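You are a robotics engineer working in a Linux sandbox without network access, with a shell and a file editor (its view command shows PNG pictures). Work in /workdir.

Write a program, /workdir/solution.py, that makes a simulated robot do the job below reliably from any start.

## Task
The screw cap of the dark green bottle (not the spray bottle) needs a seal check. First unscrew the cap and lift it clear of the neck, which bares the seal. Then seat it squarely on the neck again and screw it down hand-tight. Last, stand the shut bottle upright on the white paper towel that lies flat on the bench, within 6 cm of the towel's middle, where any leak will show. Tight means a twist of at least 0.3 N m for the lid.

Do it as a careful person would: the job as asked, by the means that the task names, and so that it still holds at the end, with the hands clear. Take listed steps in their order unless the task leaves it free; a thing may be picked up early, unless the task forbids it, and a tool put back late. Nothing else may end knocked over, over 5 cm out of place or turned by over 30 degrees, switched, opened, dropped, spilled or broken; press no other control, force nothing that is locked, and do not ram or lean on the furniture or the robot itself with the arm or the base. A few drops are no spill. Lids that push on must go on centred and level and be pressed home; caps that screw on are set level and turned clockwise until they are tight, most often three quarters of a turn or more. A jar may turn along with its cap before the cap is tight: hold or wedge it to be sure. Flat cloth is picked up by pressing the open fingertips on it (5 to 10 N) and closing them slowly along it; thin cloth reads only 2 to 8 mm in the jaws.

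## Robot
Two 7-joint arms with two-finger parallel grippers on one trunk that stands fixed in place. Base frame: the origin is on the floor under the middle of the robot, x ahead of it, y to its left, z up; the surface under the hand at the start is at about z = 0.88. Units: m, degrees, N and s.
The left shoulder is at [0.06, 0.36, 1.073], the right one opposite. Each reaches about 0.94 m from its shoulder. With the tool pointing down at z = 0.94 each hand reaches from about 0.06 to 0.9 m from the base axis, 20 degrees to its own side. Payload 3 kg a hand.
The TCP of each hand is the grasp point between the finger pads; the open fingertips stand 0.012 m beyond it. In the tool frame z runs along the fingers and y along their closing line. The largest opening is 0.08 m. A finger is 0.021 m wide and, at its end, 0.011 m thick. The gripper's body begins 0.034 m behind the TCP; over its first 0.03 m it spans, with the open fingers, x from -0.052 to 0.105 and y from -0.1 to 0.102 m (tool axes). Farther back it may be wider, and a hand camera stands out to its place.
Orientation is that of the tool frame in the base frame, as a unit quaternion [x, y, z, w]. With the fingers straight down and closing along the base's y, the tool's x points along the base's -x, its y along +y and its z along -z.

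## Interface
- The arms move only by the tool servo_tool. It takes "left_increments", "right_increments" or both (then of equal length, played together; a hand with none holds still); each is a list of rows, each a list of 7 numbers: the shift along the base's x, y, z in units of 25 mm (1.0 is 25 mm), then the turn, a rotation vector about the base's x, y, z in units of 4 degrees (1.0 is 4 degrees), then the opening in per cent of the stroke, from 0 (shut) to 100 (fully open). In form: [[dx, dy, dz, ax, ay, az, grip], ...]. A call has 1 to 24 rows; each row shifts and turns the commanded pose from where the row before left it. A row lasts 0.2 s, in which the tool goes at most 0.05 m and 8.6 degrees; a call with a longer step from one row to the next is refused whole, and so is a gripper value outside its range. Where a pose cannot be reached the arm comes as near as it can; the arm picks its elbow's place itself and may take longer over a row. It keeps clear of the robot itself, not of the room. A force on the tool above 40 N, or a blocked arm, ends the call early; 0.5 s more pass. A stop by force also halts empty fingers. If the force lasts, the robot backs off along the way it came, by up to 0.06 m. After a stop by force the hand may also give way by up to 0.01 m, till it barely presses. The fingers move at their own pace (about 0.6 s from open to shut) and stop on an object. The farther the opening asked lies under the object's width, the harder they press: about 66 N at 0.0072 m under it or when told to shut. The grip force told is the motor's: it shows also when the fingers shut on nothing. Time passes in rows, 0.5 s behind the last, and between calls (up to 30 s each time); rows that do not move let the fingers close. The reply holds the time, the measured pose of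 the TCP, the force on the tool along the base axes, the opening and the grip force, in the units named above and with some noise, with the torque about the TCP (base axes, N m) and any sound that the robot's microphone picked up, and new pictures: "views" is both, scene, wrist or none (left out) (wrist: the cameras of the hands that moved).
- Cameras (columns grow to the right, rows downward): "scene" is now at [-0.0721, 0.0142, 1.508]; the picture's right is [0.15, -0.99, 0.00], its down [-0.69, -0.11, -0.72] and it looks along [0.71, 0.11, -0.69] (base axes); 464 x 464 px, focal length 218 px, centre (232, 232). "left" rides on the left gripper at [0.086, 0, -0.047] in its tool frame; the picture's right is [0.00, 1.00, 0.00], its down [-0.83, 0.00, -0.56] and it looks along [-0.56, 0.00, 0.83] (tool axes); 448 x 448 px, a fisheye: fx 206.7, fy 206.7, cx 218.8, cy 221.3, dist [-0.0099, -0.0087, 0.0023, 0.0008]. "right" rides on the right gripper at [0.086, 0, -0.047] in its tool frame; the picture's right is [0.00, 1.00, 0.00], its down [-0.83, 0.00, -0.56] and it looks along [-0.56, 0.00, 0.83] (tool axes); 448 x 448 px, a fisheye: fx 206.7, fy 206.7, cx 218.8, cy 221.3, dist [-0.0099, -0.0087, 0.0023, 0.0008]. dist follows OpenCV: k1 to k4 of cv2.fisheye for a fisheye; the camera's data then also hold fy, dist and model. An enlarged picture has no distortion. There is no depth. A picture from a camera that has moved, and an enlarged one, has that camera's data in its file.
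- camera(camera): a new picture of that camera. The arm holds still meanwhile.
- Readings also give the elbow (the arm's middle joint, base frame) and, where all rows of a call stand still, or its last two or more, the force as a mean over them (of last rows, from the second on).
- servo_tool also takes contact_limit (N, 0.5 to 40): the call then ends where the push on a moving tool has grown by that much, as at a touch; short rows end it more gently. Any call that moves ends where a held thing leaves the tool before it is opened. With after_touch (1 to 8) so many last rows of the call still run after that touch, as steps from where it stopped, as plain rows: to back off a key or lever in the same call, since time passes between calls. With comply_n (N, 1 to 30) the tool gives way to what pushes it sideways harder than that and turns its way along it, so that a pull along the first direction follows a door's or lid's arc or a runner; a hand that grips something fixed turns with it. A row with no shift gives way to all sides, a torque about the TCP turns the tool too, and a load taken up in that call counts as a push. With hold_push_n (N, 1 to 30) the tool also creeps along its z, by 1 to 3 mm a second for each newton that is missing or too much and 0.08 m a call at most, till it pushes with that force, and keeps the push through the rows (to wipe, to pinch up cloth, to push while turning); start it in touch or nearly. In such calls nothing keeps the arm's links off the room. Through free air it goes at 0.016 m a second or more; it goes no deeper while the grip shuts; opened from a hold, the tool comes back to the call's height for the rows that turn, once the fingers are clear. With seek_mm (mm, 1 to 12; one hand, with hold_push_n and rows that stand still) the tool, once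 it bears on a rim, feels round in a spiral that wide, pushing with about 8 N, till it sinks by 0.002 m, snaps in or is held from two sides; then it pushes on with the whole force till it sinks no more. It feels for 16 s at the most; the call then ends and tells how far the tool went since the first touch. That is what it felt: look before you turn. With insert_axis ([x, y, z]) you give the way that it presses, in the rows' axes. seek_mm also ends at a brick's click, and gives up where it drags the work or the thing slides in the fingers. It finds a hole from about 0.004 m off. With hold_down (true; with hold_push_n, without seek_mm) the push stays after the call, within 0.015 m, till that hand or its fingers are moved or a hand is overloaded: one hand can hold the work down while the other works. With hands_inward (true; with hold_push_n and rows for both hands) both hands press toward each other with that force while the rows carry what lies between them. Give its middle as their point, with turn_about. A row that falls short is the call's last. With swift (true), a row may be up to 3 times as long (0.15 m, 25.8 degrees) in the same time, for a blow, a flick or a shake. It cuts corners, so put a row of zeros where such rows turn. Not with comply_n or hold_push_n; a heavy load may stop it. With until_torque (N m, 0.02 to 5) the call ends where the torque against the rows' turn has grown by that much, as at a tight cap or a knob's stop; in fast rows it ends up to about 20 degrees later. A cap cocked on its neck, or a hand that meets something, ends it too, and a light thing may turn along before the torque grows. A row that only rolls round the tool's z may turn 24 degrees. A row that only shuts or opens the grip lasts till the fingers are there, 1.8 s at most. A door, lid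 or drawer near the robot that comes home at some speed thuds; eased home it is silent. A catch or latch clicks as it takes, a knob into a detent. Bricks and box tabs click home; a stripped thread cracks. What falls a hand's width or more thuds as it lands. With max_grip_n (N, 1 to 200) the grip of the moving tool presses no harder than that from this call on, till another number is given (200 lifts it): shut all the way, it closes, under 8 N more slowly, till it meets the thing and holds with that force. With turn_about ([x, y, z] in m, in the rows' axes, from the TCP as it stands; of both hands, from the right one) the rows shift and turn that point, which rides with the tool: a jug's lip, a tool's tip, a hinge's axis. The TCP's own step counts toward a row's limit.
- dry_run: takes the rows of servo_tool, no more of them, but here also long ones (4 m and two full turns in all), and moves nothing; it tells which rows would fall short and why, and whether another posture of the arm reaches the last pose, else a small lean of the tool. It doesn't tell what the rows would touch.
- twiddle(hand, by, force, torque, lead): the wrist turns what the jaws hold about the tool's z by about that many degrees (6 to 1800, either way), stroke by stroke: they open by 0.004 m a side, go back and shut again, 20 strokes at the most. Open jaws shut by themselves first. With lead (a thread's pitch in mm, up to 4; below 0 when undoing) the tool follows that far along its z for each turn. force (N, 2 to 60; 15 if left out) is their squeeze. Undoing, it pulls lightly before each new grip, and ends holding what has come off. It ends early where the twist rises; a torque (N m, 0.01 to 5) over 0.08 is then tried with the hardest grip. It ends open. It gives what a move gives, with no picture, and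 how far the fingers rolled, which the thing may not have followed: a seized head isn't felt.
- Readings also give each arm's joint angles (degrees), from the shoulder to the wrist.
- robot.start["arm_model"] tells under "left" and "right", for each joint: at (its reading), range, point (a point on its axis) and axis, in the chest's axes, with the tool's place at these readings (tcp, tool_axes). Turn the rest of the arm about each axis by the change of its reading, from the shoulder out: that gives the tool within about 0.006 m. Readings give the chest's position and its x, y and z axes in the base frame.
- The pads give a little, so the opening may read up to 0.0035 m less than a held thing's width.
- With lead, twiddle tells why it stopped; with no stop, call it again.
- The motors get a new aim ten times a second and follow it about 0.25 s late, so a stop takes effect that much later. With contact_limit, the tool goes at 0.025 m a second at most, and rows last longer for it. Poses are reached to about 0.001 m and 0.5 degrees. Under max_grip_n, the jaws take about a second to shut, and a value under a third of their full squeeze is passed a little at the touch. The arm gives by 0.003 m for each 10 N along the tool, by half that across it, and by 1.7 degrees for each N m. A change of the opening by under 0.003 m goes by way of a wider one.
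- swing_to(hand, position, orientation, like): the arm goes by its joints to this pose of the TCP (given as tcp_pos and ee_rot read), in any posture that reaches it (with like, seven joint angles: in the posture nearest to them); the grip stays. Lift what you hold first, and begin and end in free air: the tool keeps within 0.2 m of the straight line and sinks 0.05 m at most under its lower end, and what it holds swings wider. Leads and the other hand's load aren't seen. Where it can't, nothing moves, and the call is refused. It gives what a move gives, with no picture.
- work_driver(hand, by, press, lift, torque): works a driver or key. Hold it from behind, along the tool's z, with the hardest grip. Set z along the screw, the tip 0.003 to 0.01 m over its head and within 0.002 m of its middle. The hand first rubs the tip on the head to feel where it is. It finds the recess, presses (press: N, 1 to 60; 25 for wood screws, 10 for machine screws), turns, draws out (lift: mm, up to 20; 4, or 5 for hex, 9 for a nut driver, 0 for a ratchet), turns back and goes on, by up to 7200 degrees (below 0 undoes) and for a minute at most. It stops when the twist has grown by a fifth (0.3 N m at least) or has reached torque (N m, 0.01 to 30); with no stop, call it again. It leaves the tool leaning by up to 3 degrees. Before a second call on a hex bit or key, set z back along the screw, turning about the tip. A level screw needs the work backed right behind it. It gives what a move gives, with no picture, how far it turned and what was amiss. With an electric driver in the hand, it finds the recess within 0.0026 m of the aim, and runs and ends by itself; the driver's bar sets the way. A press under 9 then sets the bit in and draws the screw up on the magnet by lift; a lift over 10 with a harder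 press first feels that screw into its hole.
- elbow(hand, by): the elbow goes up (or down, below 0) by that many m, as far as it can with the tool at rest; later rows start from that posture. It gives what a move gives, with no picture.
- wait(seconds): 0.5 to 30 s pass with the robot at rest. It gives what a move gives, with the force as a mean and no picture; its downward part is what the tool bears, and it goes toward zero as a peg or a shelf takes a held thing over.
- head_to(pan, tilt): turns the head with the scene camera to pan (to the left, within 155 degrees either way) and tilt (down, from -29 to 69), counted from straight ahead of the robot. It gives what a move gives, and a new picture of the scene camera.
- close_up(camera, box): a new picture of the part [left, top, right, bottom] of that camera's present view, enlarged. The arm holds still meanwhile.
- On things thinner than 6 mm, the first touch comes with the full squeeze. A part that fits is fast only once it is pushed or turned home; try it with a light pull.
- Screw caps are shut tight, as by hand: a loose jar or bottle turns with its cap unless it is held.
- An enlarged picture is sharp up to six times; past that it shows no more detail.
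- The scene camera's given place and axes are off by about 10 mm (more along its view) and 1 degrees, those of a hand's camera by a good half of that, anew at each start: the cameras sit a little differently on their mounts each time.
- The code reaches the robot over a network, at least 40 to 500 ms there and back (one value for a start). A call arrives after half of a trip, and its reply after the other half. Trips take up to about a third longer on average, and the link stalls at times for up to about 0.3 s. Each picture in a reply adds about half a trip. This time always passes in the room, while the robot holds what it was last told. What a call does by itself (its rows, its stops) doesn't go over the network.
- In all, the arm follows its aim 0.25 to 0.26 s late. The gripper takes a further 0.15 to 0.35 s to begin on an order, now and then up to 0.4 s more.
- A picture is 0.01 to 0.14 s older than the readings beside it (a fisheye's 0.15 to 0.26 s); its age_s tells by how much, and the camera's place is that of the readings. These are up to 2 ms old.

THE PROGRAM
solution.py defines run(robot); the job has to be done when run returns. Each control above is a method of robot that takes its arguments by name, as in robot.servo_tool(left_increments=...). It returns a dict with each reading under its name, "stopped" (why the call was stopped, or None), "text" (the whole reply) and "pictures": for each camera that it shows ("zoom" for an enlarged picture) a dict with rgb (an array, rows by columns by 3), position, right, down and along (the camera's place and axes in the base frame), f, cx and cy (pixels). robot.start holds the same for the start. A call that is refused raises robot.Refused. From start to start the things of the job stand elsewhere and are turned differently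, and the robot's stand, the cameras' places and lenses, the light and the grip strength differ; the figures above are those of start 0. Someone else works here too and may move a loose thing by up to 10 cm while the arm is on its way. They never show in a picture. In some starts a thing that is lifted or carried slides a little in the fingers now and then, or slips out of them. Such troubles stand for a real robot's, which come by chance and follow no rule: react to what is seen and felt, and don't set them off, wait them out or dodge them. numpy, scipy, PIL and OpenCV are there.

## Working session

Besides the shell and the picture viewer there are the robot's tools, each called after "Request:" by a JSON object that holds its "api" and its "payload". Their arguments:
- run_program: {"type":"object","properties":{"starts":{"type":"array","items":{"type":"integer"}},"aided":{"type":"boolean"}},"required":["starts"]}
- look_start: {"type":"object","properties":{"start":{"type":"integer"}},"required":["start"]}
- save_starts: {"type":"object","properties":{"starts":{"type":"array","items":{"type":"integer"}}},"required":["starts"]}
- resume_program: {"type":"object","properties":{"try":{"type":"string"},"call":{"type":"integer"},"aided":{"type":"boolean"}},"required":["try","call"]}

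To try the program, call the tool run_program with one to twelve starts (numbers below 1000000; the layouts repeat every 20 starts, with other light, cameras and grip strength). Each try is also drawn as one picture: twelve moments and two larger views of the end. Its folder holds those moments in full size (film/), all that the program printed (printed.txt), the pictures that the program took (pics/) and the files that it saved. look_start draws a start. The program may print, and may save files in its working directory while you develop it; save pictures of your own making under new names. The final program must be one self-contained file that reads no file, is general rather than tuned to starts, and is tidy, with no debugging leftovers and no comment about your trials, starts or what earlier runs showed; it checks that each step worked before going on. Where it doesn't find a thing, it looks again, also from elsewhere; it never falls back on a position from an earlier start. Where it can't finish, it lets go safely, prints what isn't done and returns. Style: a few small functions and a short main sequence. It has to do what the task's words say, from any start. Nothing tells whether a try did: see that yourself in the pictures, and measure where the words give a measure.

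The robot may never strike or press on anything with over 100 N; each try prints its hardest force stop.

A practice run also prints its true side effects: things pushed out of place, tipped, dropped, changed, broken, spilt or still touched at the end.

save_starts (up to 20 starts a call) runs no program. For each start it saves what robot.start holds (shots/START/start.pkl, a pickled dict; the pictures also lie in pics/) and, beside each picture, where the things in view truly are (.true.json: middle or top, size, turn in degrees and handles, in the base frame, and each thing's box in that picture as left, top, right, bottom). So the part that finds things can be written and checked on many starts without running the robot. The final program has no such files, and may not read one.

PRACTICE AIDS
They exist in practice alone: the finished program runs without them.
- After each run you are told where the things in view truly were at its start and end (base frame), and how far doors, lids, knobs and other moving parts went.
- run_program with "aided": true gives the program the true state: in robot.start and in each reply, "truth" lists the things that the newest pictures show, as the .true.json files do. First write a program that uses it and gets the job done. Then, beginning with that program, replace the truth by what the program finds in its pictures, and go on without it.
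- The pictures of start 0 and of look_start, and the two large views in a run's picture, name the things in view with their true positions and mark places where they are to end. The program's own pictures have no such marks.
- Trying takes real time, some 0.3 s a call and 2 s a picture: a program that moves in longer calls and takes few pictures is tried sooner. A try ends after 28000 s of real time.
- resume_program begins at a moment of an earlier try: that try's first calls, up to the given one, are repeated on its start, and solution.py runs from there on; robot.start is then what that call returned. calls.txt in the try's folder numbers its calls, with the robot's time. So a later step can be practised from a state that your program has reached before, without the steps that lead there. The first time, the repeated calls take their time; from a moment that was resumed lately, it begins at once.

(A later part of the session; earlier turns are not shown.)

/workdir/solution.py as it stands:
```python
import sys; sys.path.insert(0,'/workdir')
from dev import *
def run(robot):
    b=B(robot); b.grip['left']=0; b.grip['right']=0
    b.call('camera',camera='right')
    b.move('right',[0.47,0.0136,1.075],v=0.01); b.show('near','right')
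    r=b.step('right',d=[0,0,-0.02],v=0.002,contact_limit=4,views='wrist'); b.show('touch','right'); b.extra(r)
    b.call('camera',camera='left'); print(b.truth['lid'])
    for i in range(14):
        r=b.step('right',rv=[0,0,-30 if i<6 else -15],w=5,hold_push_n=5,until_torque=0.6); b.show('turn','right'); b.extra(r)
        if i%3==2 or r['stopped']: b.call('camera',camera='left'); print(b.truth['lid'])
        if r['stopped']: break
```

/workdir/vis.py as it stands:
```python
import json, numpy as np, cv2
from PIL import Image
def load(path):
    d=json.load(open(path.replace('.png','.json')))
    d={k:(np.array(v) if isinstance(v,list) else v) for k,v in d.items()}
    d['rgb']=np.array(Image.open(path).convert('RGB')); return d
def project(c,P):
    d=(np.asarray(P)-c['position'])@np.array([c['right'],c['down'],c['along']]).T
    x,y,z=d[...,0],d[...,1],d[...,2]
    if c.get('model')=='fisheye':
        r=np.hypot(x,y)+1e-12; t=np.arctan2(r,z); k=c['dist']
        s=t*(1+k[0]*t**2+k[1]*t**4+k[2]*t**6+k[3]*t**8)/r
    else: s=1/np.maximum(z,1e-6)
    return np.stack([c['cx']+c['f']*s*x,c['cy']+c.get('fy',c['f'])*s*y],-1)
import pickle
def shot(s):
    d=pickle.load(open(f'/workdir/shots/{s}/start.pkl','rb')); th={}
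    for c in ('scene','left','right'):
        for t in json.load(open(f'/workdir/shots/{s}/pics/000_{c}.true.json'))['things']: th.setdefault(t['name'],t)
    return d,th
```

View /workdir/pics/a.png

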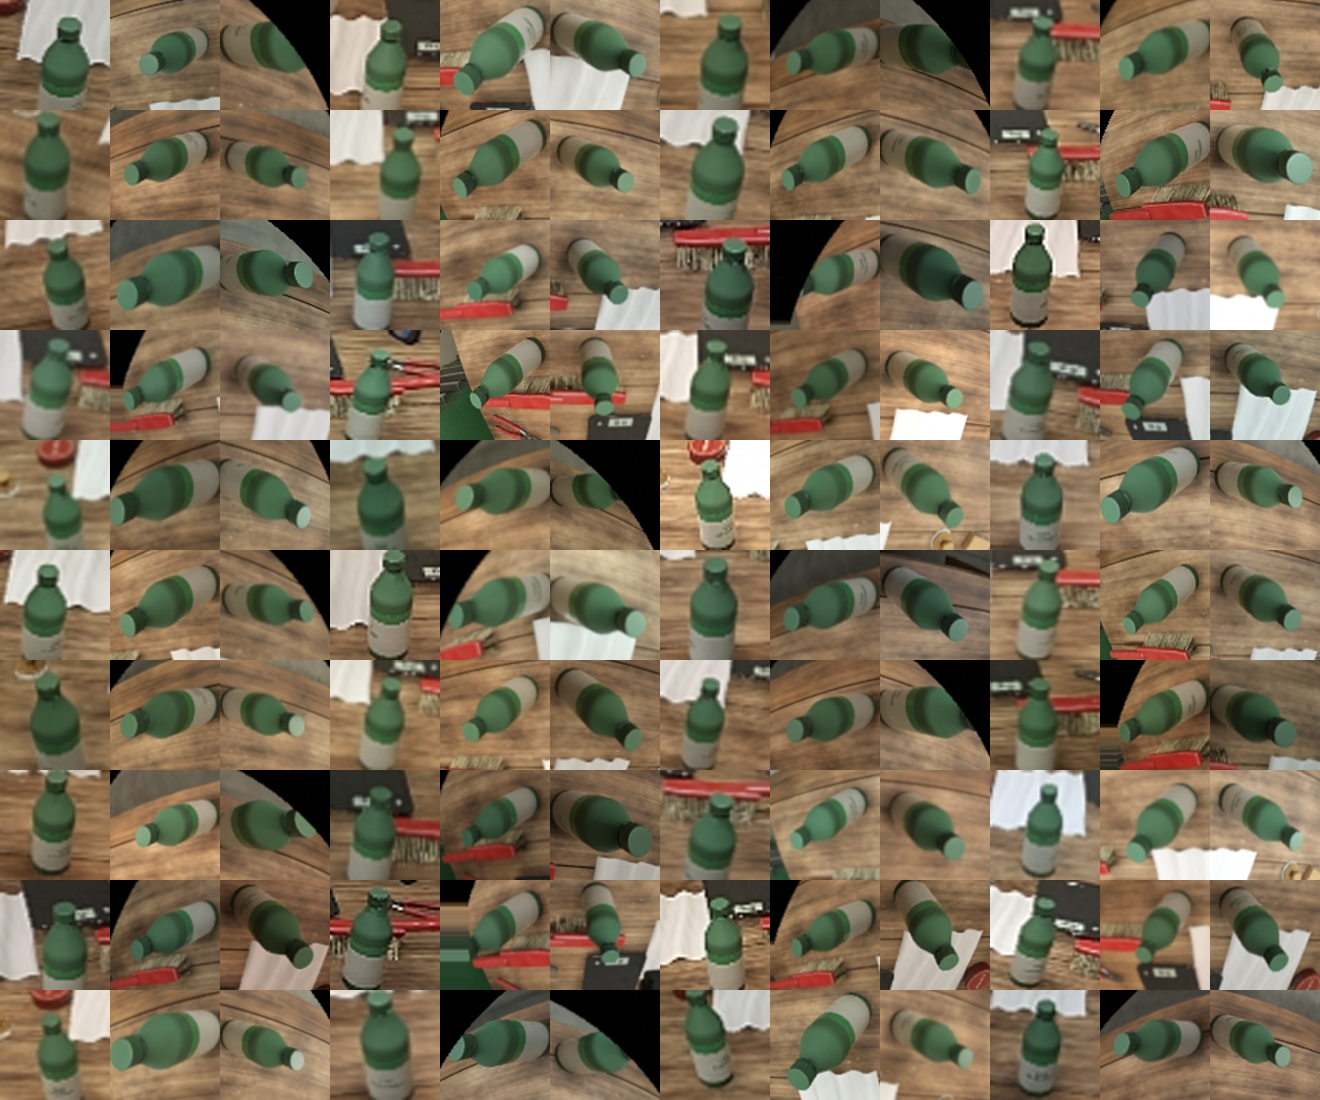

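View /workdir/pics/b.png

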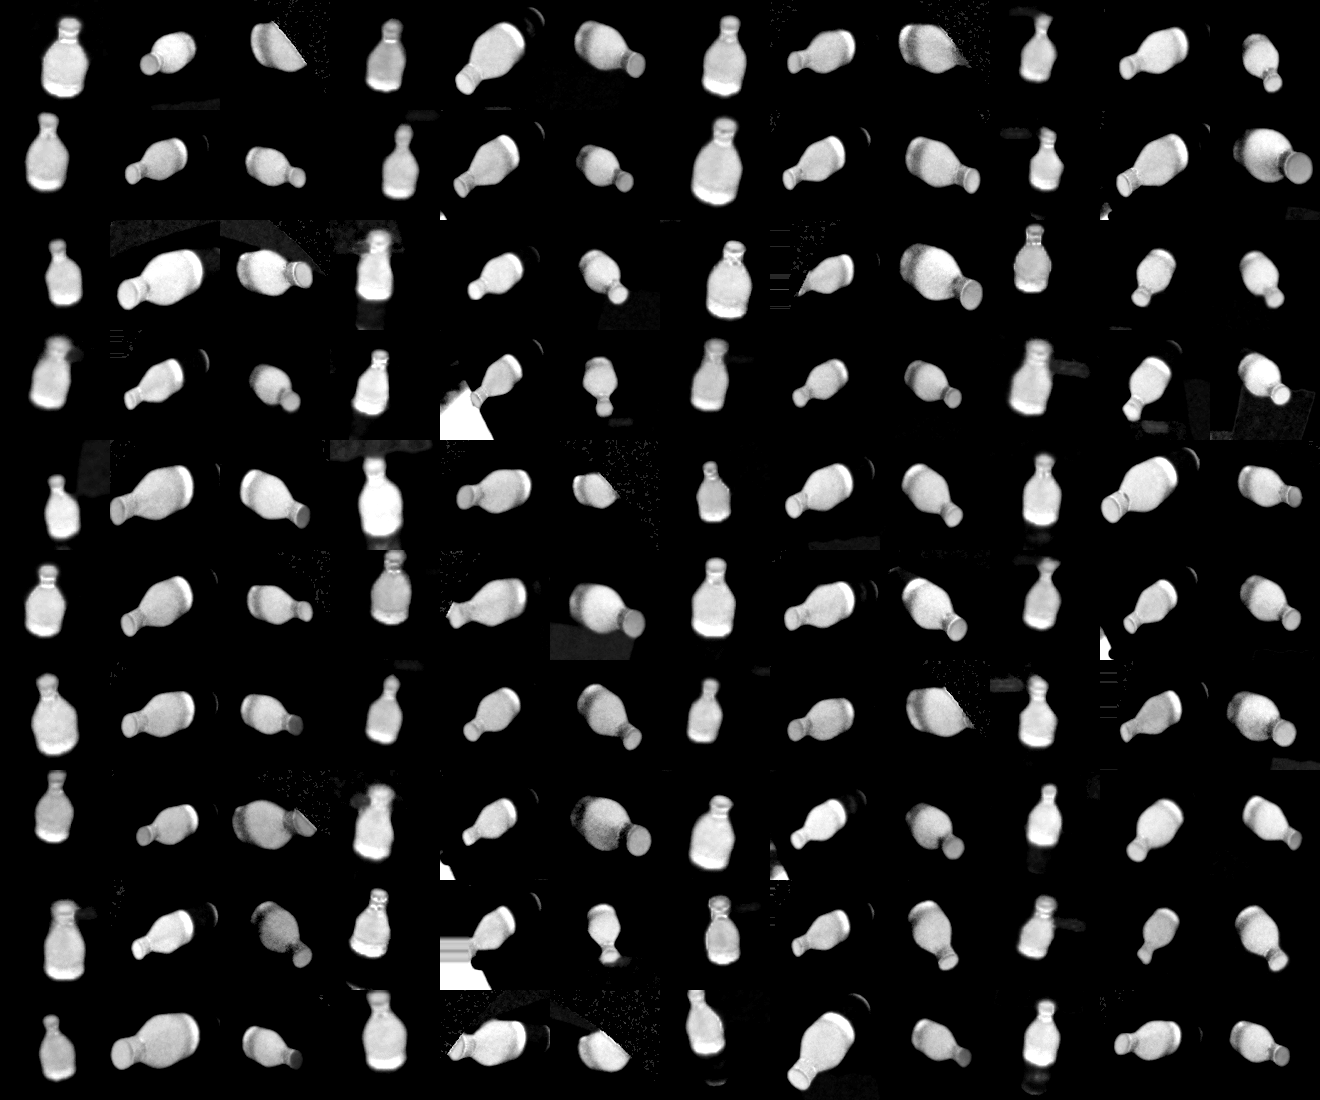

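```bash
cd /workdir; cat > part_vision.py <<'EOF'
import cv2
import numpy as np
from scipy.optimize import least_squares
from scipy.spatial.transform import Rotation

BENCH = 0.88
SEARCH = np.array([[0.20, -0.60], [1.00, 0.60]])   # corners of the part of the bench searched
TOWEL_SIZE = (0.23, 0.205)
# Outline of the bottle's green top part: heights over its foot and the radii there.
HEIGHTS = np.linspace(0.085, 0.186, 51)
RADII = np.interp(HEIGHTS, [0.115, 0.122, 0.130, 0.150, 0.161, 0.168, 0.170],
                  [0.032, 0.031, 0.0277, 0.017, 0.0125, 0.013, 0.0148])


def axes(pic):
    return np.array([pic["right"], pic["down"], pic["along"]])


def bend(pic, angle):
    """Distance from the picture's centre, in focal lengths, of a ray at this angle to the axis."""
    if pic.get("model") != "fisheye":
        return np.tan(np.minimum(angle, 1.5))
    return angle * np.polyval([*pic["dist"][::-1], 1], angle ** 2)


def project(pic, points):
    x, y, z = np.moveaxis((points - pic["position"]) @ axes(pic).T, -1, 0)
    side = np.hypot(x, y) + 1e-9
    scale = pic["f"] * bend(pic, np.arctan2(side, z)) / side
    return pic["cx"] + scale * x, pic["cy"] + scale * y


def rays(pic, cols, rows):
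    x, y = (cols - pic["cx"]) / pic["f"], (rows - pic["cy"]) / pic["f"]
    side, angles = np.hypot(x, y) + 1e-9, np.linspace(0, 1.5, 600)
    angle = np.interp(side, bend(pic, angles), angles)
    return np.stack([x, y, side / np.tan(angle)], -1) @ axes(pic)


def at_height(pic, ray, z):
    """Where falling rays cross the level z."""
    return pic["position"][:2] + ray[..., :2] * ((z - pic["position"][2]) / np.minimum(ray[..., 2], -0.01))[..., None]


def balanced(pic):
    """The picture scaled so that its whitest things read 1 in each colour."""
    rgb = cv2.GaussianBlur(pic["rgb"].astype(np.float32), (0, 0), 0.6)
    pale = rgb.min(-1)
    return rgb / np.maximum(np.median(rgb[pale >= np.percentile(pale, 95)], axis=0), 1)


def greenness(pic):
    red, green, blue = np.moveaxis(balanced(pic), -1, 0)
    return np.clip((np.minimum(green - red, 2 * (green - blue)) / (green + 0.1) - 0.03) / 0.1, 0, 1)


def fit_bottle(pic, green, box, guess):
    """Fits the upright bottle's outline to the green in a box; gives its foot and the overlap."""
    left, top, width, height = box
    pad, stride = 3 + max(width, height) // 5, 1 + max(width, height) // 70
    rows, cols = np.mgrid[max(top - pad, 0):min(top + height + pad, green.shape[0]):stride,
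                          max(left - pad, 0):min(left + width + pad, green.shape[1]):stride].reshape(2, -1)
    ray, seen = rays(pic, cols, rows)[:, None], green[rows, cols]
    soft = stride * np.linalg.norm(guess + [0, 0, 0.14] - pic["position"]) / pic["f"]

    def outline(foot):
        gap = np.linalg.norm(at_height(pic, ray, foot[2] + HEIGHTS) - foot[:2], axis=-1) - RADII
        return 0.5 - 0.5 * np.tanh(gap.min(1) / soft)

    foot = least_squares(lambda foot: np.r_[outline(foot) - seen, (foot[2] - BENCH) / 0.03],
                         guess, x_scale=0.002, max_nfev=30).x
    drawn = outline(foot)
    return foot, np.minimum(drawn, seen).sum() / np.maximum(drawn, seen).sum()


def find_bottle(pic):
    """The foot of the upright green bottle, or None."""
    green = greenness(pic)
    _, _, boxes, middles = cv2.connectedComponentsWithStats((green > 0.5).astype(np.uint8))
    fits = []
    for box, middle in zip(boxes[1:], middles[1:]):
        spot = at_height(pic, rays(pic, *middle), BENCH + 0.125)
        area = box[4] * (np.linalg.norm([*spot, BENCH + 0.125] - pic["position"]) / pic["f"]) ** 2
        if 0.002 < area < 0.014 and np.all((SEARCH[0] < spot) & (spot < SEARCH[1])):
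            fits.append(fit_bottle(pic, green, box[:4], np.r_[spot, BENCH]))
    find_bottle.fits=fits
    fits = [(overlap, foot) for foot, overlap in fits if overlap > 0.65 and abs(foot[2] - BENCH) < 0.05]
    return max(fits, key=lambda fit: fit[0])[1] if fits else None


def find_towel(pic, cell=0.005):
    """The middle of the white sheet of the towel's size on the bench, or None."""
    rgb = balanced(pic)
    pale = rgb.min(-1)
    white = np.clip((pale / (rgb.max(-1) + 1e-3) - 0.74) / 0.1, 0, 1) * np.clip((pale - 0.35) / 0.15, 0, 1)
    x, y = np.mgrid[SEARCH[0, 0]:SEARCH[1, 0] + 0.1:cell, SEARCH[0, 1]:SEARCH[1, 1]:cell]
    cols, rows = project(pic, np.stack([x, y, np.full_like(x, BENCH + 0.005)], -1))
    plan = cv2.remap(white.astype(np.float32), cols.astype(np.float32), rows.astype(np.float32), cv2.INTER_LINEAR)
    u, v = np.mgrid[-40:41, -40:41] * cell
    best = (0, None)
    for turn in np.radians(np.arange(0, 180, 7.5)):
        outside = np.maximum(abs(u * np.cos(turn) + v * np.sin(turn)) - TOWEL_SIZE[0] / 2,
                             abs(v * np.cos(turn) - u * np.sin(turn)) - TOWEL_SIZE[1] / 2)
        sheet, border = outside < 0, (outside > 0.005) & (outside < 0.035)
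        score = cv2.filter2D(plan, -1, sheet / sheet.sum() - border / border.sum(), borderType=cv2.BORDER_CONSTANT)
        if score.max() > best[0]:
            best = score.max(), np.array([x.flat[score.argmax()], y.flat[score.argmax()], BENCH])
    find_towel.score=best[0]; find_towel.plan=plan
    return best[1] if best[0] > 0.6 else None
EOF
cat > test_vis.py <<'EOF'
from part_vision import *
from vis import shot
import time
np.set_printoptions(precision=1,suppress=True)
for s in range(40):
    d,th=shot(s); p=np.array(th['green cleaner bottle']['centre']); p[2]=0.88; t=np.array(th['paper towel']['centre'])
    line=f'{s:2d}'; t0=time.time()
    for cam in ('scene','left','right'):
        c=d['pictures'][cam]; f=find_bottle(c); w=find_towel(c)
        line+=' | '+(' '.join('%4.0f'%e for e in (f-p)*1000) if f is not None else '     none     ')+' %-10s'%','.join('%.2f'%o for _,o in find_bottle.fits)+' T'+(' '.join('%4.0f'%e for e in (w-t)[:2]*1000) if w is not None else '   none  ')+' %.2f'%find_towel.score
    print(line,'%.1fs'%(time.time()-t0))
EOF
python3 test_vis.py
```

```text
 0 |   -7  -14   -5 0.91       T -12  -19 0.86 |    2   -2  -19 0.93       T  -7    6 0.97 |      none      0.69       T  -2   11 0.92 5.0s
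 1 |  -34    1   16 0.88,0.50,0.53 T -22    1 0.77 |    1   -6   -3 0.91       T   3   -4 0.94 |   -8    6   -7 0.92       T  -7    1 0.91 4.3s
 2 |   -7  -14   -6 0.87,0.35  T -12  -19 0.96 |   -3    4    3 0.92       T   3    1 0.96 |  -12   14  -23 0.78       T -12   -4 0.96 6.1s
 3 |   21    7  -15 0.81       T   3    6 0.96 |   -1   -1   -7 0.92       T  -2    1 0.98 |   21    4  -18 0.91       T  13   -9 0.94 2.6s
 4 |   18   18   -8 0.88       T  23   16 0.90 |   -7  -14   -5 0.92       T  -7  -14 0.93 |    6   10  -18 0.92       T   3   -4 0.98 1.8s
 5 |    6  -26  -14 0.84,0.41  T -12  -29 0.95 |   -4   -4    6 0.91       T   3   -9 0.95 |   10   12  -21 0.89       T   8   -4 0.98 4.2s
 6 |   -3   -4    1 0.90,0.53  T   8   -4 0.88 |   -8  -10    5 0.92       T  -2  -19 0.92 |   -1   11   -4 0.93       T   3   11 0.96 4.1s
 7 |   25   -8  -20 0.85,0.39  T  13   -4 0.95 |   -0   -2   -5 0.91       T  -7    1 0.98 |  -10   17  -14 0.86       T  -7   11 0.95 6.2s
 8 |   11  -12  -19 0.85,0.38  T  -2  -24 0.95 |    5   -2   -2 0.90       T  13   -4 0.94 |   -3   -1   -8 0.93       T  -7   -9 0.97 4.4s
 9 |  -15   19   22 0.83,0.56  T  13   21 0.93 |    5   -4  -12 0.93       T   3    1 0.97 |    9    6  -18 0.90       T   3    1 0.93 3.2s
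10 |    6  -23  -25 0.89,0.34  T -17  -24 0.97 |    2  -18  -25 0.86       T  -2    1 0.98 |    2   16  -23 0.79       T   8   11 0.78 6.7s
11 |   17   20   10 0.87       T  78   21 0.71 |    4   -5   -5 0.92       T   3   -4 0.92 |   10   -0   -9 0.91       T  13   -9 0.93 1.9s
12 |    5    6   10 0.85,0.50,0.55 T  18    1 0.89 |   -8   -5   12 0.92       T   3  -14 0.92 |   13   15  -32 0.93       T   3   -4 0.96 4.1s
13 |   36    6  -33 0.85,0.32  T  -7   16 0.96 |      none                 T -12    6 0.98 |    9   -5  -18 0.87       T  -7  -14 0.94 2.3s
14 |   -9    9   14 0.85,0.32  T  13   11 0.91 |   -3  -12  -11 0.90       T  -7   -4 0.98 |    3    5  -19 0.89       T   3   -4 0.96 2.7s
15 |   -4   18    4 0.84,0.50  T   3   26 0.89 |   -4  -10    7 0.87       T   3  -14 0.92 |   -8   -0   -9 0.91       T -12   -4 0.92 3.1s
16 |    8   -5  -46 0.85,0.39  T -47  -14 0.94 |   -3   -6    7 0.89,0.79  T   3  -14 0.92 |    8    9  -16 0.92       T  -2   -4 0.97 3.8s
17 |   10    9  -22 0.86,0.56  T  -7   11 0.96 |   -5   -1   -9 0.92       T -12    6 0.97 |  -15   19  -45 0.78       T  -2  -14 0.97 4.7s
18 |   29    9  -28 0.86,0.33  T   3    1 0.95 |   -8   -1    1 0.93       T  -2   -9 0.92 |    5    3  -16 0.92       T  -7   -9 0.97 2.6s
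19 |   -3    5    3 0.87       T  18    6 0.86 |  -14  -10    8 0.91       T  -2  -19 0.92 |  -13    3   -2 0.93       T  -7    1 0.97 2.2s
20 |   -7   14    5 0.89,0.50,0.58 T   8   16 0.85 |   -2   -5    3 0.92       T   3   -4 0.95 |   -2   11  -10 0.92       T   3    1 0.99 5.2s
21 |    6  -10   20 0.87,0.44,0.49 T  43   -4 0.78 |   -3   -7   -3 0.91       T  -2   -4 0.92 |    9   13  -19 0.90       T  13    1 0.93 6.6s
22 |    0    2    3 0.89,0.37  T  18    6 0.90 |    2   -0    3 0.93       T   3    1 0.96 |    9    6  -14 0.90       T  -2   -9 0.89 4.1s
23 |   12    3    0 0.83,0.31  T  18    6 0.90 |    1   -9   -3 0.90       T   3   -9 0.96 |   -3   12   -9 0.91       T  -2    6 0.92 2.7s
24 |    7    5  -16 0.88,0.52  T  -2   -4 0.96 |   -1   -7   -3 0.93       T   3   -9 0.93 |    4    7  -26 0.91       T  -2   -9 0.98 3.3s
25 |   15   -3  -15 0.83       T   3    1 0.94 |    0   -7   -9 0.92       T  -2   -9 0.96 |    2    9   -7 0.90       T   3    1 0.95 2.2s
26 |   14   16  -16 0.86,0.33  T   8   21 0.89 |    7   -7   -6 0.92       T  13   -4 0.96 |  -12   33  -30 0.78       T   3   11 0.97 4.9s
27 |   24    6  -27 0.84,0.36  T   3   11 0.97 |    2   -7   -6 0.92       T  -2   -4 0.98 |   10    5  -21 0.88       T   3  -14 0.96 3.9s
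28 |   27    3    1 0.85,0.32  T  53    6 0.84 |    4    2  -11 0.91       T   3   11 0.97 |   -2    2  -16 0.88       T  -7  -14 0.96 3.6s
29 |  -13   17    6 0.83,0.51  T  -7   16 0.97 |   -7   -6   -2 0.92       T  -7   -4 0.97 |    4   23  -26 0.83       T   3    1 0.97 4.5s
30 |   24   -8  -46 0.89,0.38  T -17   -9 0.96 |   -5   -6    2 0.91       T   3   -4 0.94 |   14   11  -20 0.87       T  13    6 0.81 2.7s
31 |   17    0   -2 0.88       T  28    1 0.72 |    8   -3   -6 0.93       T   8   -4 0.94 |   -4   17   -8 0.91       T  -2    6 0.96 1.8s
32 |   -4  -12  -18 0.87,0.40  T -27  -19 0.88 |   -0    1   -3 0.93       T  -2    1 0.98 |   -2   11   -6 0.87       T  -2    6 0.89 2.9s
33 |   30   11  -11 0.86       T  23   21 0.96 |      none                 T  -2   -4 0.96 |    8    4  -23 0.86       T -17  -14 0.87 1.9s
34 |  -12  -11    6 0.86,0.29  T   3  -14 0.91 |   -3   -7   -6 0.91       T   3   -4 0.97 |   -5   -4   -2 0.91       T  -7  -14 0.77 2.3s
35 |   -5   14    7 0.83       T   8   16 0.87 |    2    1  -13 0.85       T  -2    6 0.95 |    6   -2   -8 0.91       T   8   -9 0.81 1.9s
36 |   18    4  -33 0.86,0.36  T -17   -4 0.97 |   -6   -2    5 0.90       T   3   -4 0.93 |    9   13  -31 0.89       T   3   -9 0.98 2.7s
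37 |   26    1   -8 0.88,0.49  T  33    1 0.91 |   -5   -5   -1 0.91       T   3   -9 0.96 |      none      0.75       T   3    6 0.98 5.2s
38 |   43   20    4 0.86,0.40  T  73   16 0.84 |    2   -3    2 0.93       T  13   -9 0.85 |   -2   19  -16 0.92       T  -2    6 0.98 3.3s
39 |   27    4   -9 0.86       T  28    6 0.93 |   -9   -4    3 0.92       T   3   -4 0.95 |    4    6  -28 0.92       T -12  -19 0.94 1.6s
```

```bash
cd /workdir; python3 - <<'EOF'
s=open('part_vision.py').read()
s=s.replace('''    def outline(foot):
        gap = np.linalg.norm(at_height(pic, ray, foot[2] + HEIGHTS) - foot[:2], axis=-1) - RADII
        return 0.5 - 0.5 * np.tanh(gap.min(1) / soft)

    foot = least_squares(lambda foot: np.r_[outline(foot) - seen, (foot[2] - BENCH) / 0.03],
                         guess, x_scale=0.002, max_nfev=30).x
    drawn = outline(foot)
''','''    def gaps(foot):
        return np.linalg.norm(at_height(pic, ray, foot[2] + HEIGHTS) - foot[:2], axis=-1) - RADII

    def outline(foot):
        return 0.5 - 0.5 * np.tanh(gaps(foot).min(1) / soft)

    foot = least_squares(lambda foot: np.r_[outline(foot) - seen, (foot[2] - BENCH) / 0.01],
                         guess, x_scale=0.002, max_nfev=20).x
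    # The upright wall mirrors the bench, so the last word goes to the shoulder and the cap.
    upper = HEIGHTS[gaps(foot).argmin(1)] > 0.112
    foot = least_squares(lambda foot: np.r_[(outline(foot) - seen)[upper], (foot[2] - BENCH) / 0.01],
                         foot, x_scale=0.002, max_nfev=20).x
    drawn = outline(foot)
''').replace("[1.00, 0.60]","[0.92, 0.60]").replace("SEARCH[1, 0] + 0.1:","SEARCH[1, 0] + 0.18:")
open('part_vision.py','w').write(s)
EOF
cat > part_motion.py <<'EOF'


UP = np.array([0.0, 0.0, 1.0])
SHOULDER = {"left": np.array([0.06, 0.36]), "right": np.array([0.06, -0.36])}
CAP_GRIP = 0.180
BODY_GRIP = 0.075
PITCH = 0.004


class Failed(Exception):
    pass


class Arm:
    def __init__(self, robot, state, side):
        self.robot, self.state, self.side = robot, state, side
        self.grip = 100
        self.offset = np.zeros(3)

    def read(self, name):
        return np.array(self.state[f"{self.side}_{name}"])

    pos = property(lambda self: self.read("tcp_pos"))
    rot = property(lambda self: Rotation.from_quat(self.read("ee_rot")))
    wrist = property(lambda self: self.read("joint angles")[6])

    def step(self, shift=(0, 0, 0), turn=(0, 0, 0), grip=None, speed=0.15, spin=40, rest=2, **options):
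        shift, turn = np.array(shift, float), np.array(turn, float)
        self.grip = self.grip if grip is None else grip
        count = int(np.ceil(5 * max(np.linalg.norm(shift) / speed, np.linalg.norm(turn) / spin, 1e-3)))
        rows = [[*(shift / count / 0.025).tolist(), *(turn / count / 4).tolist(), self.grip]] * count
        rows += [[0] * 6 + [self.grip]] * rest
        for first in range(0, len(rows), 24):
            self.state.update(self.robot.servo_tool(**{self.side + "_increments": rows[first:first + 24]}, **options))
            if self.state["stopped"]:
                return self.state["stopped"]

    def go(self, pos, rot=None, **options):
        turn = np.zeros(3) if rot is None else (rot * self.rot.inv()).as_rotvec(degrees=True)
        return self.step(pos - self.pos, turn, **options)

    def roll_to(self, angle):
        self.step(turn=UP * (angle - self.wrist) * (1 if self.side == "left" else -1), spin=100)

    def picture(self):
        self.state.update(self.robot.camera(camera=self.side))
        pic = dict(self.state["pictures"][self.side])
        pic["position"] = pic["position"] + self.rot.apply(self.offset)
        return pic


def level(heading):
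    ahead = np.array([np.cos(np.radians(heading)), np.sin(np.radians(heading)), 0])
    return Rotation.from_matrix(np.c_[UP, np.cross(ahead, UP), ahead])


def downward(heading):
    return Rotation.from_euler("z", heading, degrees=True) * Rotation.from_quat([0, 1, 0, 0])


def bearing(side, pos):
    x, y = pos[:2] - SHOULDER[side]
    return np.degrees(np.arctan2(y, x))


def plumb(arm):
    """The arm's orientation with its lean taken out."""
    return Rotation.align_vectors([-UP], [arm.rot.apply(UP)])[0] * arm.rot


def park(arm):
    arm.go(np.r_[arm.pos[:2], max(arm.pos[2], 1.22)])
    if arm.rot.apply(UP)[2] < -0.9:
        arm.roll_to(0)
    arm.go(np.array([0.45, 1.2 * SHOULDER[arm.side][1], 1.25]), downward(0), grip=100, speed=0.2)


def sight_bottle(arm, foot):
    """Centres the hand over the bottle, and finds the bottle and the camera's error from three sides."""
    arm.offset = np.zeros(3)
    for _ in range(3):
        arm.go(np.r_[foot[:2], arm.pos[2]], plumb(arm))
        foot = find_bottle(arm.picture())
        if foot is None:
            return None
        arm.go(np.r_[foot[:2], BENCH + 0.26], plumb(arm))
        terms, seen = [], []
        for angle in (-135, -15, 105):
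            arm.roll_to(angle)
            foot = find_bottle(arm.picture())
            if foot is None:
                return None
            terms.append(np.c_[np.eye(3), -arm.rot.as_matrix()[:, :2]])
            seen.append(foot)
        terms, seen = np.concatenate(terms), np.concatenate(seen)
        answer = np.linalg.lstsq(terms, seen)[0]
        miss = (terms @ answer - seen).reshape(3, 3)
        print("sight", answer.round(4), miss.round(4).tolist())
        if abs(miss[:, :2]).max() < 0.003 and np.linalg.norm(answer[:2] - arm.pos[:2]) < 0.025:
            arm.offset = np.r_[answer[3:], answer[2] - BENCH]
            return np.r_[answer[:2], BENCH]
    return None


def watch(arm, spot):
    arm.go(np.r_[arm.pos[:2], max(arm.pos[2], 1.16)])
    arm.roll_to(0)
    place = np.array([spot[0] - 0.08, spot[1] - 0.17, 1.21])
    arm.go(place, downward(55))


def run(robot):
    state = dict(robot.start)
    left, right = Arm(robot, state, "left"), Arm(robot, state, "right")
    park(left)
    pic = robot.head_to(pan=0, tilt=40)["pictures"]["scene"]
    foot, towel = find_bottle(pic), find_towel(pic)
    print("scene", foot, towel)
    foot = sight_bottle(right, foot)
    print("fixed", foot, right.offset)
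    watch(right, foot)
    foot = find_bottle(right.picture()); print("watch", foot)
    heading = min(bearing("left", foot) - 30, -65 if foot[0] > 0.5 else -78)
    rot = level(heading); ahead = rot.apply(UP)
    grasp = np.r_[foot[:2], BENCH + BODY_GRIP]
    left.go(np.r_[(grasp - 0.09 * ahead)[:2], 1.16], rot)
    foot = find_bottle(right.picture()); print("watch", foot)
    grasp = np.r_[foot[:2], BENCH + BODY_GRIP]
    left.go(np.r_[(grasp - 0.09 * ahead)[:2], 1.16], rot)
    left.go(grasp - 0.09 * ahead, rot)
    foot = find_bottle(right.picture()); print("watch", foot)
    grasp = np.r_[foot[:2], BENCH + BODY_GRIP]
    left.go(grasp - 0.06 * ahead, rot)
    left.go(grasp - 0.001 * ahead, rot, contact_limit=5)
    print("watch", find_bottle(right.picture()))
    left.step(grip=0)
    right.go(np.r_[foot[:2], BENCH + 0.26], plumb(right), grip=60)
    right.roll_to(105)
    foot = find_bottle(right.picture()); print("over", foot)
    right.go(np.r_[foot[:2], BENCH + 0.21], plumb(right))
    right.go(np.r_[foot[:2], BENCH + CAP_GRIP], plumb(right), contact_limit=6)
    right.step(grip=0)
    seat = right.pos
    right.step(UP * PITCH * 30 / 360, UP * 30, spin=25)
    right.step(UP * PITCH * 275 / 360, UP * 275, spin=70)
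    right.step(UP * 0.012, contact_limit=8)
    right.picture()
    right.step(UP * 0.035, speed=0.05)
    right.picture()
    right.go(seat + UP * 0.018, speed=0.05)
    right.picture()
    right.go(seat - UP * 0.002, contact_limit=4)
    right.step(turn=-UP * 220, spin=60, hold_push_n=5, until_torque=0.2)
    right.step(turn=-UP * (right.wrist * -1 + 115), spin=20, hold_push_n=5, until_torque=0.5)
    right.step(rest=4)
    right.step(grip=60)
    right.step(UP * 0.08)
    print("over", find_bottle(right.picture()))
    watch(right, towel)
    towel = find_towel(right.picture()); print("towel", towel)
    left.step(UP * 0.03, speed=0.05)
    left.go(towel + UP * (BODY_GRIP + 0.03), level(-55), speed=0.1)
    right.picture()
    left.step(-UP * 0.04, contact_limit=6)
    left.step(grip=100)
    left.step(-0.07 * left.rot.apply(UP), speed=0.06)
    left.step(UP * 0.2)
    pic = right.picture()
    print("end", find_bottle(pic), find_towel(pic))
EOF
cat > part_dev.py <<'EOF'


_run = run
class _Log:
    def __init__(s, robot):
        s._r = robot; s.start = robot.start; s.Refused = robot.Refused; s.n = 0
    def __getattr__(s, name):
        def call(**k):
            r = getattr(s._r, name)(**k); s.n += 1
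            f = lambda v, d=0, m=1: "[" + " ".join("%.*f" % (d, e * m) for e in v) + "]"
            line = "#%d %.0fs %s" % (s.n, r.get("time_s", -1), name[:6])
            for h in ("left", "right"):
                if h + "_increments" in k or k.get("hand") == h:
                    line += " %s p%s F%s T%s o%.1f/%.0f q%s" % (h[0].upper(), f(r[h + "_tcp_pos"], 1, 1000), f(r[h + "_force"], 1), f(r[h + "_ft_torque"], 2), r[h + "_opening"] * 1000, r[h + "_grip_force"], f(r[h + "_joint angles"]))
            line += " " + " ".join("%s=%s" % (a, b) for a, b in k.items() if not a.endswith("increments"))
            extra = [l for l in r["text"].split("\n") if not l.startswith(("left_", "right_", "chest", "head", "time_s")) and "joints allow" not in l and "truth" not in l and name == "servo_tool"]
            if extra: line += " >> " + " | ".join(extra)
            for t in r.get("truth") or []:
                if r.get("pictures") and t["name"] in ("green cleaner bottle", "lid"):
                    line += " TRUE %s%s y%s t%s" % (t["name"][:3], f(t["centre"], 0, 1000), t.get("yaw"), t.get("tilt"))
            print(line)
            return r
        return call
def run(robot):
    np.set_printoptions(precision=4, suppress=True, linewidth=200)
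    _run(_Log(robot))
    print("\n" * 3 + "." * 1500)
EOF
cat part_vision.py part_motion.py part_dev.py > solution.py
```

```text
(no output)
```

Request:
{"api": "run_program", "payload": {"starts": [0], "aided": true}}

```text
start 0: the program ran to its end; ended at 146 s after 60 calls; force stops 0; side effects: none; picture: runs/007_start0/film.png
truly, at the start (base frame, m): green cleaner bottle middle [0.469, 0.013, 0.971], turned -45.0 degrees; paper towel middle [0.702, -0.011, 0.886]; hand brush middle [0.6, -0.35, 0.919], turned 88.0 degrees; lid middle [0.469, 0.013, 1.058], turned -45.0 degrees; kitchen scale tare button middle [0.714, -0.255, 0.899], slid to -0.0 (shut 0.0, open 0.002); kitchen scale middle [0.8, -0.2, 0.889], turned -90.0 degrees; pliers middle [0.737, -0.442, 0.888], turned 70.0 degrees; felt buffing pad middle [0.63, 0.24, 0.902], turned 0.0 degrees
truly, at the end (base frame, m): green cleaner bottle middle [0.708, -0.02, 0.972], turned -18.0 degrees; paper towel middle [0.702, -0.01, 0.884]; lid middle [0.708, -0.02, 1.061], turned -31.0 degrees; wax tin lid middle [0.716, 0.181, 0.905], turned -24.0 degrees; hand brush middle [0.6, -0.35, 0.919], turned 88.0 degrees; tin of cue wax middle [0.716, 0.181, 0.892], turned -24.0 degrees; mixing cup middle [0.86, 0.01, 0.905], turned 0.0 degrees; felt buffing pad middle [0.63, 0.24, 0.902], turned 0.0 degrees; kitchen scale tare button middle [0.714, -0.255, 0.899], slid to -0.0 (shut 0.0, open 0.002); hardener pump middle [0.978, 0.142, 1.043], slid to -0.0 (shut 0.0, open 0.018); kitchen scale middle [0.8, -0.2, 0.889], turned -90.0 degrees; mixing cup middle [0.93, 0.0, 0.905], turned 0.0 degrees; mixing cup middle [0.77, 0.32, 0.905], turned 0.0 degrees; resin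 pump middle [0.978, 0.268, 1.043], slid to -0.0 (shut 0.0, open 0.018); isopropyl alcohol bottle trigger middle [1.052, -0.02, 1.06], turned to -0.0 degrees (shut 0.0, open 20.0); epoxy hardener bottle middle [1.0, 0.142, 0.946], turned 90.0 degrees
truly, parts that move: kitchen scale tare button slides from 0 (shut) to 2 (open) mm: -0 at the start, -0 to -0 on the way, -0 at the end; clamp jaw turns from -25 (shut) to 20 (open) degrees: -0.3 at the start, -0.3 to -0.3 on the way, -0.3 at the end; clamp jaw turns from -23 (shut) to 20 (open) degrees: -0.9 at the start, -0.9 to -0.9 on the way, -0.9 at the end; three-wing lock knob turns from 0 (shut) to 120 (open) degrees: 0 at the start, 0 to 0 on the way, 0 at the end; cross slide slides from 0 (shut) to 8 (open) mm: -0 at the start, -0 to -0 on the way, -0 at the end; hardener pump slides from 0 (shut) to 18 (open) mm: -0 at the start, -0 to -0 on the way, -0 at the end; isopropyl alcohol bottle trigger turns from 0 (shut) to 20 (open) degrees: -0 at the start, -0 to -0 on the way, -0 at the end; resin pump slides from 0 (shut) to 18 (open) mm: -0 at the start, -0 to -0 on the way, -0 at the end
1/61 q[18 7 5 146 121 75 22] 
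#54 135s servo_ L p[701.3 -10.1 985.4] F[-0.5 0.6 -1.1] T[0.04 -0.03 0.03] o61.1/60 q[19 30 5 110 141 55 22] 
#55 -1s camera camera=right TRUE gre[708 -20 1001] y-18.0 t0 TRUE lid[707 -20 1090] y-31.0 t0
#56 138s servo_ L p[701.5 -10.7 961.5] F[-0.9 -1.7 2.2] T[0.27 -0.03 0.03] o61.1/60 q[19 33 5 109 142 56 20] contact_limit=6 >> stopped in row 2 (left hand): the force on the tool changed by as much as was asked; the commanded pose now lies on the row's line, as far along as the tool got
#57 140s servo_ L p[701.0 -10.4 961.6] F[0.8 -2.2 3.0] T[0.24 -0.04 -0.06] o80.0/0 q[19 33 5 109 142 56 20] 
#58 143s servo_ L p[659.9 46.2 961.3] F[0.0 -0.2 2.9] T[0.21 -0.01 -0.04] o80.0/0 q[15 25 5 122 139 63 19] 
#59 145s servo_ L p[659.7 46.8 1160.6] F[-0.3 -0.6 -0.1] T[-0.04 -0.01 0.00] o80.0/0 q[15 5 7 120 131 46 38] 
#60 -1s camera camera=right TRUE gre[708 -20 972] y-18.0 t0 TRUE lid[708 -20 1061] y-31.0 t0
end [ 0.7147 -0.0072  0.8761] [ 0.695 -0.01   0.88 ]



.......................................................................................................................................................................................................................................................................................................................................................................................................................................................................................................................................................................................................................................................................................................................................................................................................................................................................................................................................................................................................................................................................................................................................................................................................................................................................................................................................................................................................................................................................................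.....................................................................
```

```bash
cd /workdir; cut -c1-260 runs/006_start0/printed.txt
```

```text
cut: runs/006_start0/printed.txt: No such file or directory
```

```bash
cd /workdir; cut -c1-230 runs/007_start0/printed.txt | head -64
```

```text
#1 1s servo_ L p[506.5 183.7 1302.3] F[-0.5 0.7 -0.3] T[0.00 -0.01 0.02] o80.1/0 q[13 -12 8 98 2 94 20] 
#2 3s servo_ L p[506.6 183.9 1302.4] F[-0.4 -0.8 0.0] T[0.02 0.04 -0.01] o80.1/0 q[14 -12 6 98 1 94 0] 
#3 6s servo_ L p[449.2 432.5 1250.2] F[0.0 0.6 -0.4] T[-0.01 -0.03 0.01] o80.1/0 q[2 -29 -9 121 -4 88 -6] 
#4 7s head_t pan=0 tilt=40 TRUE gre[469 13 971] y-45.0 t0 TRUE lid[469 13 1058] y-45.0 t0
scene [0.4614 0.0005 0.8749] [ 0.69 -0.03  0.88]
#5 18s servo_ R p[460.9 0.1 1209.4] F[0.2 -0.2 0.8] T[-0.01 0.02 0.03] o79.9/0 q[21 -5 20 103 2 81 41] 
#6 -1s camera camera=right TRUE gre[469 13 971] y-45.0 t0 TRUE lid[469 13 1058] y-45.0 t0
#7 24s servo_ R p[461.3 11.7 1139.8] F[0.2 0.1 -0.9] T[-0.01 0.01 0.02] o79.9/0 q[21 -3 21 111 1 71 42] 
#8 27s servo_ R p[461.5 11.7 1140.3] F[-0.5 0.4 -0.2] T[-0.03 -0.02 -0.01] o79.9/0 q[24 -3 18 111 1 71 -135] 
#9 -1s camera camera=right TRUE gre[469 13 971] y-45.0 t0 TRUE lid[469 13 1058] y-45.0 t0
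#10 31s servo_ R p[461.5 11.6 1140.3] F[-0.1 0.2 0.5] T[0.00 0.02 0.00] o79.9/0 q[22 -2 20 111 1 71 -15] 
#11 -1s camera camera=right TRUE gre[469 13 971] y-45.0 t0 TRUE lid[469 13 1058] y-45.0 t0
#12 36s servo_ R p[461.8 11.6 1140.0] F[0.4 -0.1 -0.1] T[-0.01 0.02 -0.03] o79.9/0 q[20 -3 23 111 1 71 105] 
#13 -1s camera camera=right TRUE gre[469 13 971] y-45.0 t0 TRUE lid[469 13 1058] y-45.0 t0
sight [ 0.4697  0.0124  0.8902 -0.0077  0.0035] [[-0.0002, -0.0001, 0.0028], [0.0001, -0.0001, -0.0016], [0.0, 0.0002, -0.0013]]
fixed [0.4697 0.0124 0.88  ] [-0.0077  0.0035  0.0102]
#14 39s servo_ R p[461.9 11.7 1159.8] F[0.4 0.1 -0.8] T[0.03 0.00 0.01] o79.9/0 q[20 -3 22 109 1 74 104] 
#15 42s servo_ R p[461.9 11.7 1160.1] F[0.2 0.3 0.2] T[0.00 -0.02 0.02] o79.9/0 q[22 -3 20 108 1 74 0] 
#16 44s servo_ R p[389.0 -156.7 1209.7] F[-0.4 -0.8 -0.5] T[0.00 -0.02 -0.03] o79.9/0 q[20 -32 9 129 5 82 -28] 
#17 -1s camera camera=right TRUE gre[469 13 971] y-45.0 t0 TRUE lid[469 13 1058] y-45.0 t0
watch [0.4741 0.0253 0.8743]
#18 51s servo_ L p[456.4 113.0 1160.9] F[0.1 -0.6 -0.4] T[0.02 -0.02 0.01] o80.1/0 q[12 -25 -0 153 104 72 49] 
#19 -1s camera camera=right TRUE gre[469 13 971] y-45.0 t0 TRUE lid[469 13 1058] y-45.0 t0
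watch [0.4735 0.0243 0.8752]
#20 55s servo_ L p[454.4 113.1 1159.8] F[-0.1 -0.5 0.1] T[-0.04 0.02 -0.04] o80.1/0 q[12 -25 -0 154 105 72 48] 
#21 57s servo_ L p[455.1 111.8 954.4] F[-0.4 -0.2 0.9] T[-0.03 -0.03 0.00] o80.1/0 q[11 8 -2 153 110 84 18] 
#22 -1s camera camera=right TRUE gre[469 13 971] y-45.0 t0 TRUE lid[469 13 1058] y-45.0 t0
watch [0.4726 0.0239 0.8763]
#23 61s servo_ L p[460.0 82.5 954.5] F[-0.6 0.4 0.4] T[0.00 -0.01 -0.02] o80.1/0 q[13 10 0 151 114 82 18] 
#24 64s servo_ L p[471.8 24.3 955.5] F[-0.2 -0.4 0.3] T[0.02 -0.01 -0.01] o80.1/0 q[18 12 5 146 122 77 18] contact_limit=5
#25 -1s camera camera=right TRUE gre[469 13 971] y-45.0 t0 TRUE lid[469 13 1058] y-45.0 t0
watch [0.4712 0.0198 0.8787]
#26 69s servo_ L p[471.8 24.3 955.6] F[-0.7 0.2 0.5] T[0.01 0.00 -0.01] o62.0/65 q[18 12 5 146 122 77 18] 
#27 72s servo_ R p[473.8 24.2 1140.4] F[-0.4 -0.3 0.3] T[-0.02 0.00 0.01] o47.9/0 q[24 1 20 108 -0 72 -12] 
#28 75s servo_ R p[473.6 23.7 1140.4] F[0.3 -0.3 -0.3] T[0.00 0.01 -0.01] o47.9/0 q[24 1 19 107 -1 72 105] 
#29 -1s camera camera=right TRUE gre[474 14 971] y-44.0 t0 TRUE lid[474 14 1058] y-44.0 t0
over [0.474  0.0136 0.8817]
#30 79s servo_ R p[473.7 13.6 1090.1] F[0.7 -0.1 -1.0] T[0.00 0.02 -0.01] o47.9/0 q[23 1 19 115 -0 64 104] 
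#31 82s servo_ R p[474.8 12.9 1059.8] F[0.1 0.2 -0.2] T[0.02 0.01 0.02] o47.9/0 q[23 3 19 117 -0 60 104] contact_limit=6
#32 84s servo_ R p[474.8 12.9 1059.9] F[-0.6 0.0 -0.5] T[-0.02 0.00 0.01] o28.3/66 q[23 2 19 117 -0 60 104] 
#33 86s servo_ R p[474.7 13.1 1060.3] F[0.3 -2.5 0.2] T[-0.05 -0.08 -0.11] o28.3/66 q[23 3 20 117 -1 61 75] 
#34 91s servo_ R p[474.2 13.1 1064.3] F[-0.6 -2.2 -0.4] T[0.03 0.02 0.00] o28.3/65 q[18 2 25 117 -1 61 -200] 
#35 93s servo_ R p[473.9 13.2 1075.6] F[-0.8 -0.6 0.4] T[0.02 0.00 0.00] o28.3/66 q[18 2 25 116 -1 62 -201] contact_limit=8
#36 -1s camera camera=right TRUE gre[474 12 972] y-41.0 t0 TRUE lid[474 15 1074] y-99.0 t0
#37 96s servo_ R p[474.6 13.0 1111.1] F[-0.2 -0.8 -0.7] T[0.00 0.05 -0.02] o28.3/66 q[18 0 24 112 0 67 -201] 
#38 -1s camera camera=right TRUE gre[474 13 972] y-41.0 t0 TRUE lid[475 14 1110] y-99.0 t0
#39 99s servo_ R p[474.5 12.9 1078.1] F[-0.6 -1.0 -0.6] T[-0.01 -0.04 0.05] o28.3/66 q[18 2 24 116 -0 63 -201] 
#40 -1s camera camera=right TRUE gre[474 13 972] y-41.0 t0 TRUE lid[475 14 1077] y-99.0 t0
#41 101s servo_ R p[474.3 12.7 1072.2] F[0.3 -0.4 0.7] T[-0.03 0.00 0.01] o28.3/66 q[18 2 24 116 -1 62 -201] contact_limit=4 >> stopped in row 1 (right hand): the force on the tool changed by as much as was asked; the commanded po
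#42 106s servo_ R p[475.1 13.1 1062.8] F[0.0 -0.2 5.9] T[-0.07 0.10 0.03] o28.3/66 q[21 3 21 117 -1 61 20] hold_push_n=5 until_torque=0.2
#43 112s servo_ R p[474.9 12.3 1061.8] F[-1.2 -3.5 5.7] T[-0.06 0.03 0.05] o28.3/65 q[23 2 19 117 -1 61 114] hold_push_n=5 until_torque=0.5
#44 113s servo_ R p[474.9 12.6 1061.8] F[-1.8 -3.8 5.9] T[-0.11 0.09 0.02] o28.3/66 q[23 2 19 117 -1 61 114] hold_push_n=5 until_torque=0.5
#45 115s servo_ R p[474.9 12.7 1061.8] F[-1.2 -3.7 7.4] T[-0.15 0.10 0.01] o28.3/66 q[23 2 19 117 -1 61 114] 
#46 118s servo_ R p[474.6 11.9 1061.8] F[0.9 -0.2 -0.3] T[-0.01 -0.01 0.00] o48.3/0 q[23 2 19 117 -1 61 114] 
#47 120s servo_ R p[474.8 12.0 1139.4] F[0.3 -0.2 0.3] T[-0.01 -0.03 0.04] o48.3/0 q[23 -1 19 109 0 72 114] 
#48 -1s camera camera=right TRUE gre[474 12 972] y-41.0 t0 TRUE lid[474 13 1061] y-54.0 t0
over [0.4741 0.012  0.883 ]
#49 123s servo_ R p[474.6 12.4 1160.4] F[0.4 -0.1 -0.3] T[0.02 0.03 0.00] o48.3/0 q[23 -1 19 106 0 74 114] 
#50 126s servo_ R p[475.0 12.6 1159.6] F[-0.2 -0.4 0.4] T[0.04 -0.03 -0.02] o48.3/0 q[23 -1 19 106 0 75 -0] 
#51 129s servo_ R p[609.7 -199.8 1210.2] F[0.0 -0.5 -0.6] T[0.04 -0.02 -0.02] o48.3/0 q[11 2 6 96 -0 82 -38] 
#52 -1s camera camera=right TRUE gre[474 12 972] y-41.0 t0 TRUE lid[474 13 1061] y-54.0 t0
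towel [ 0.7  -0.01  0.88]
#53 132s servo_ L p[472.3 24.5 985.0] F[1.0 -1.0 -0.9] T[-0.02 0.03 0.00] o61.1/61 q[18 7 5 146 121 75 22] 
#54 135s servo_ L p[701.3 -10.1 985.4] F[-0.5 0.6 -1.1] T[0.04 -0.03 0.03] o61.1/60 q[19 30 5 110 141 55 22] 
```

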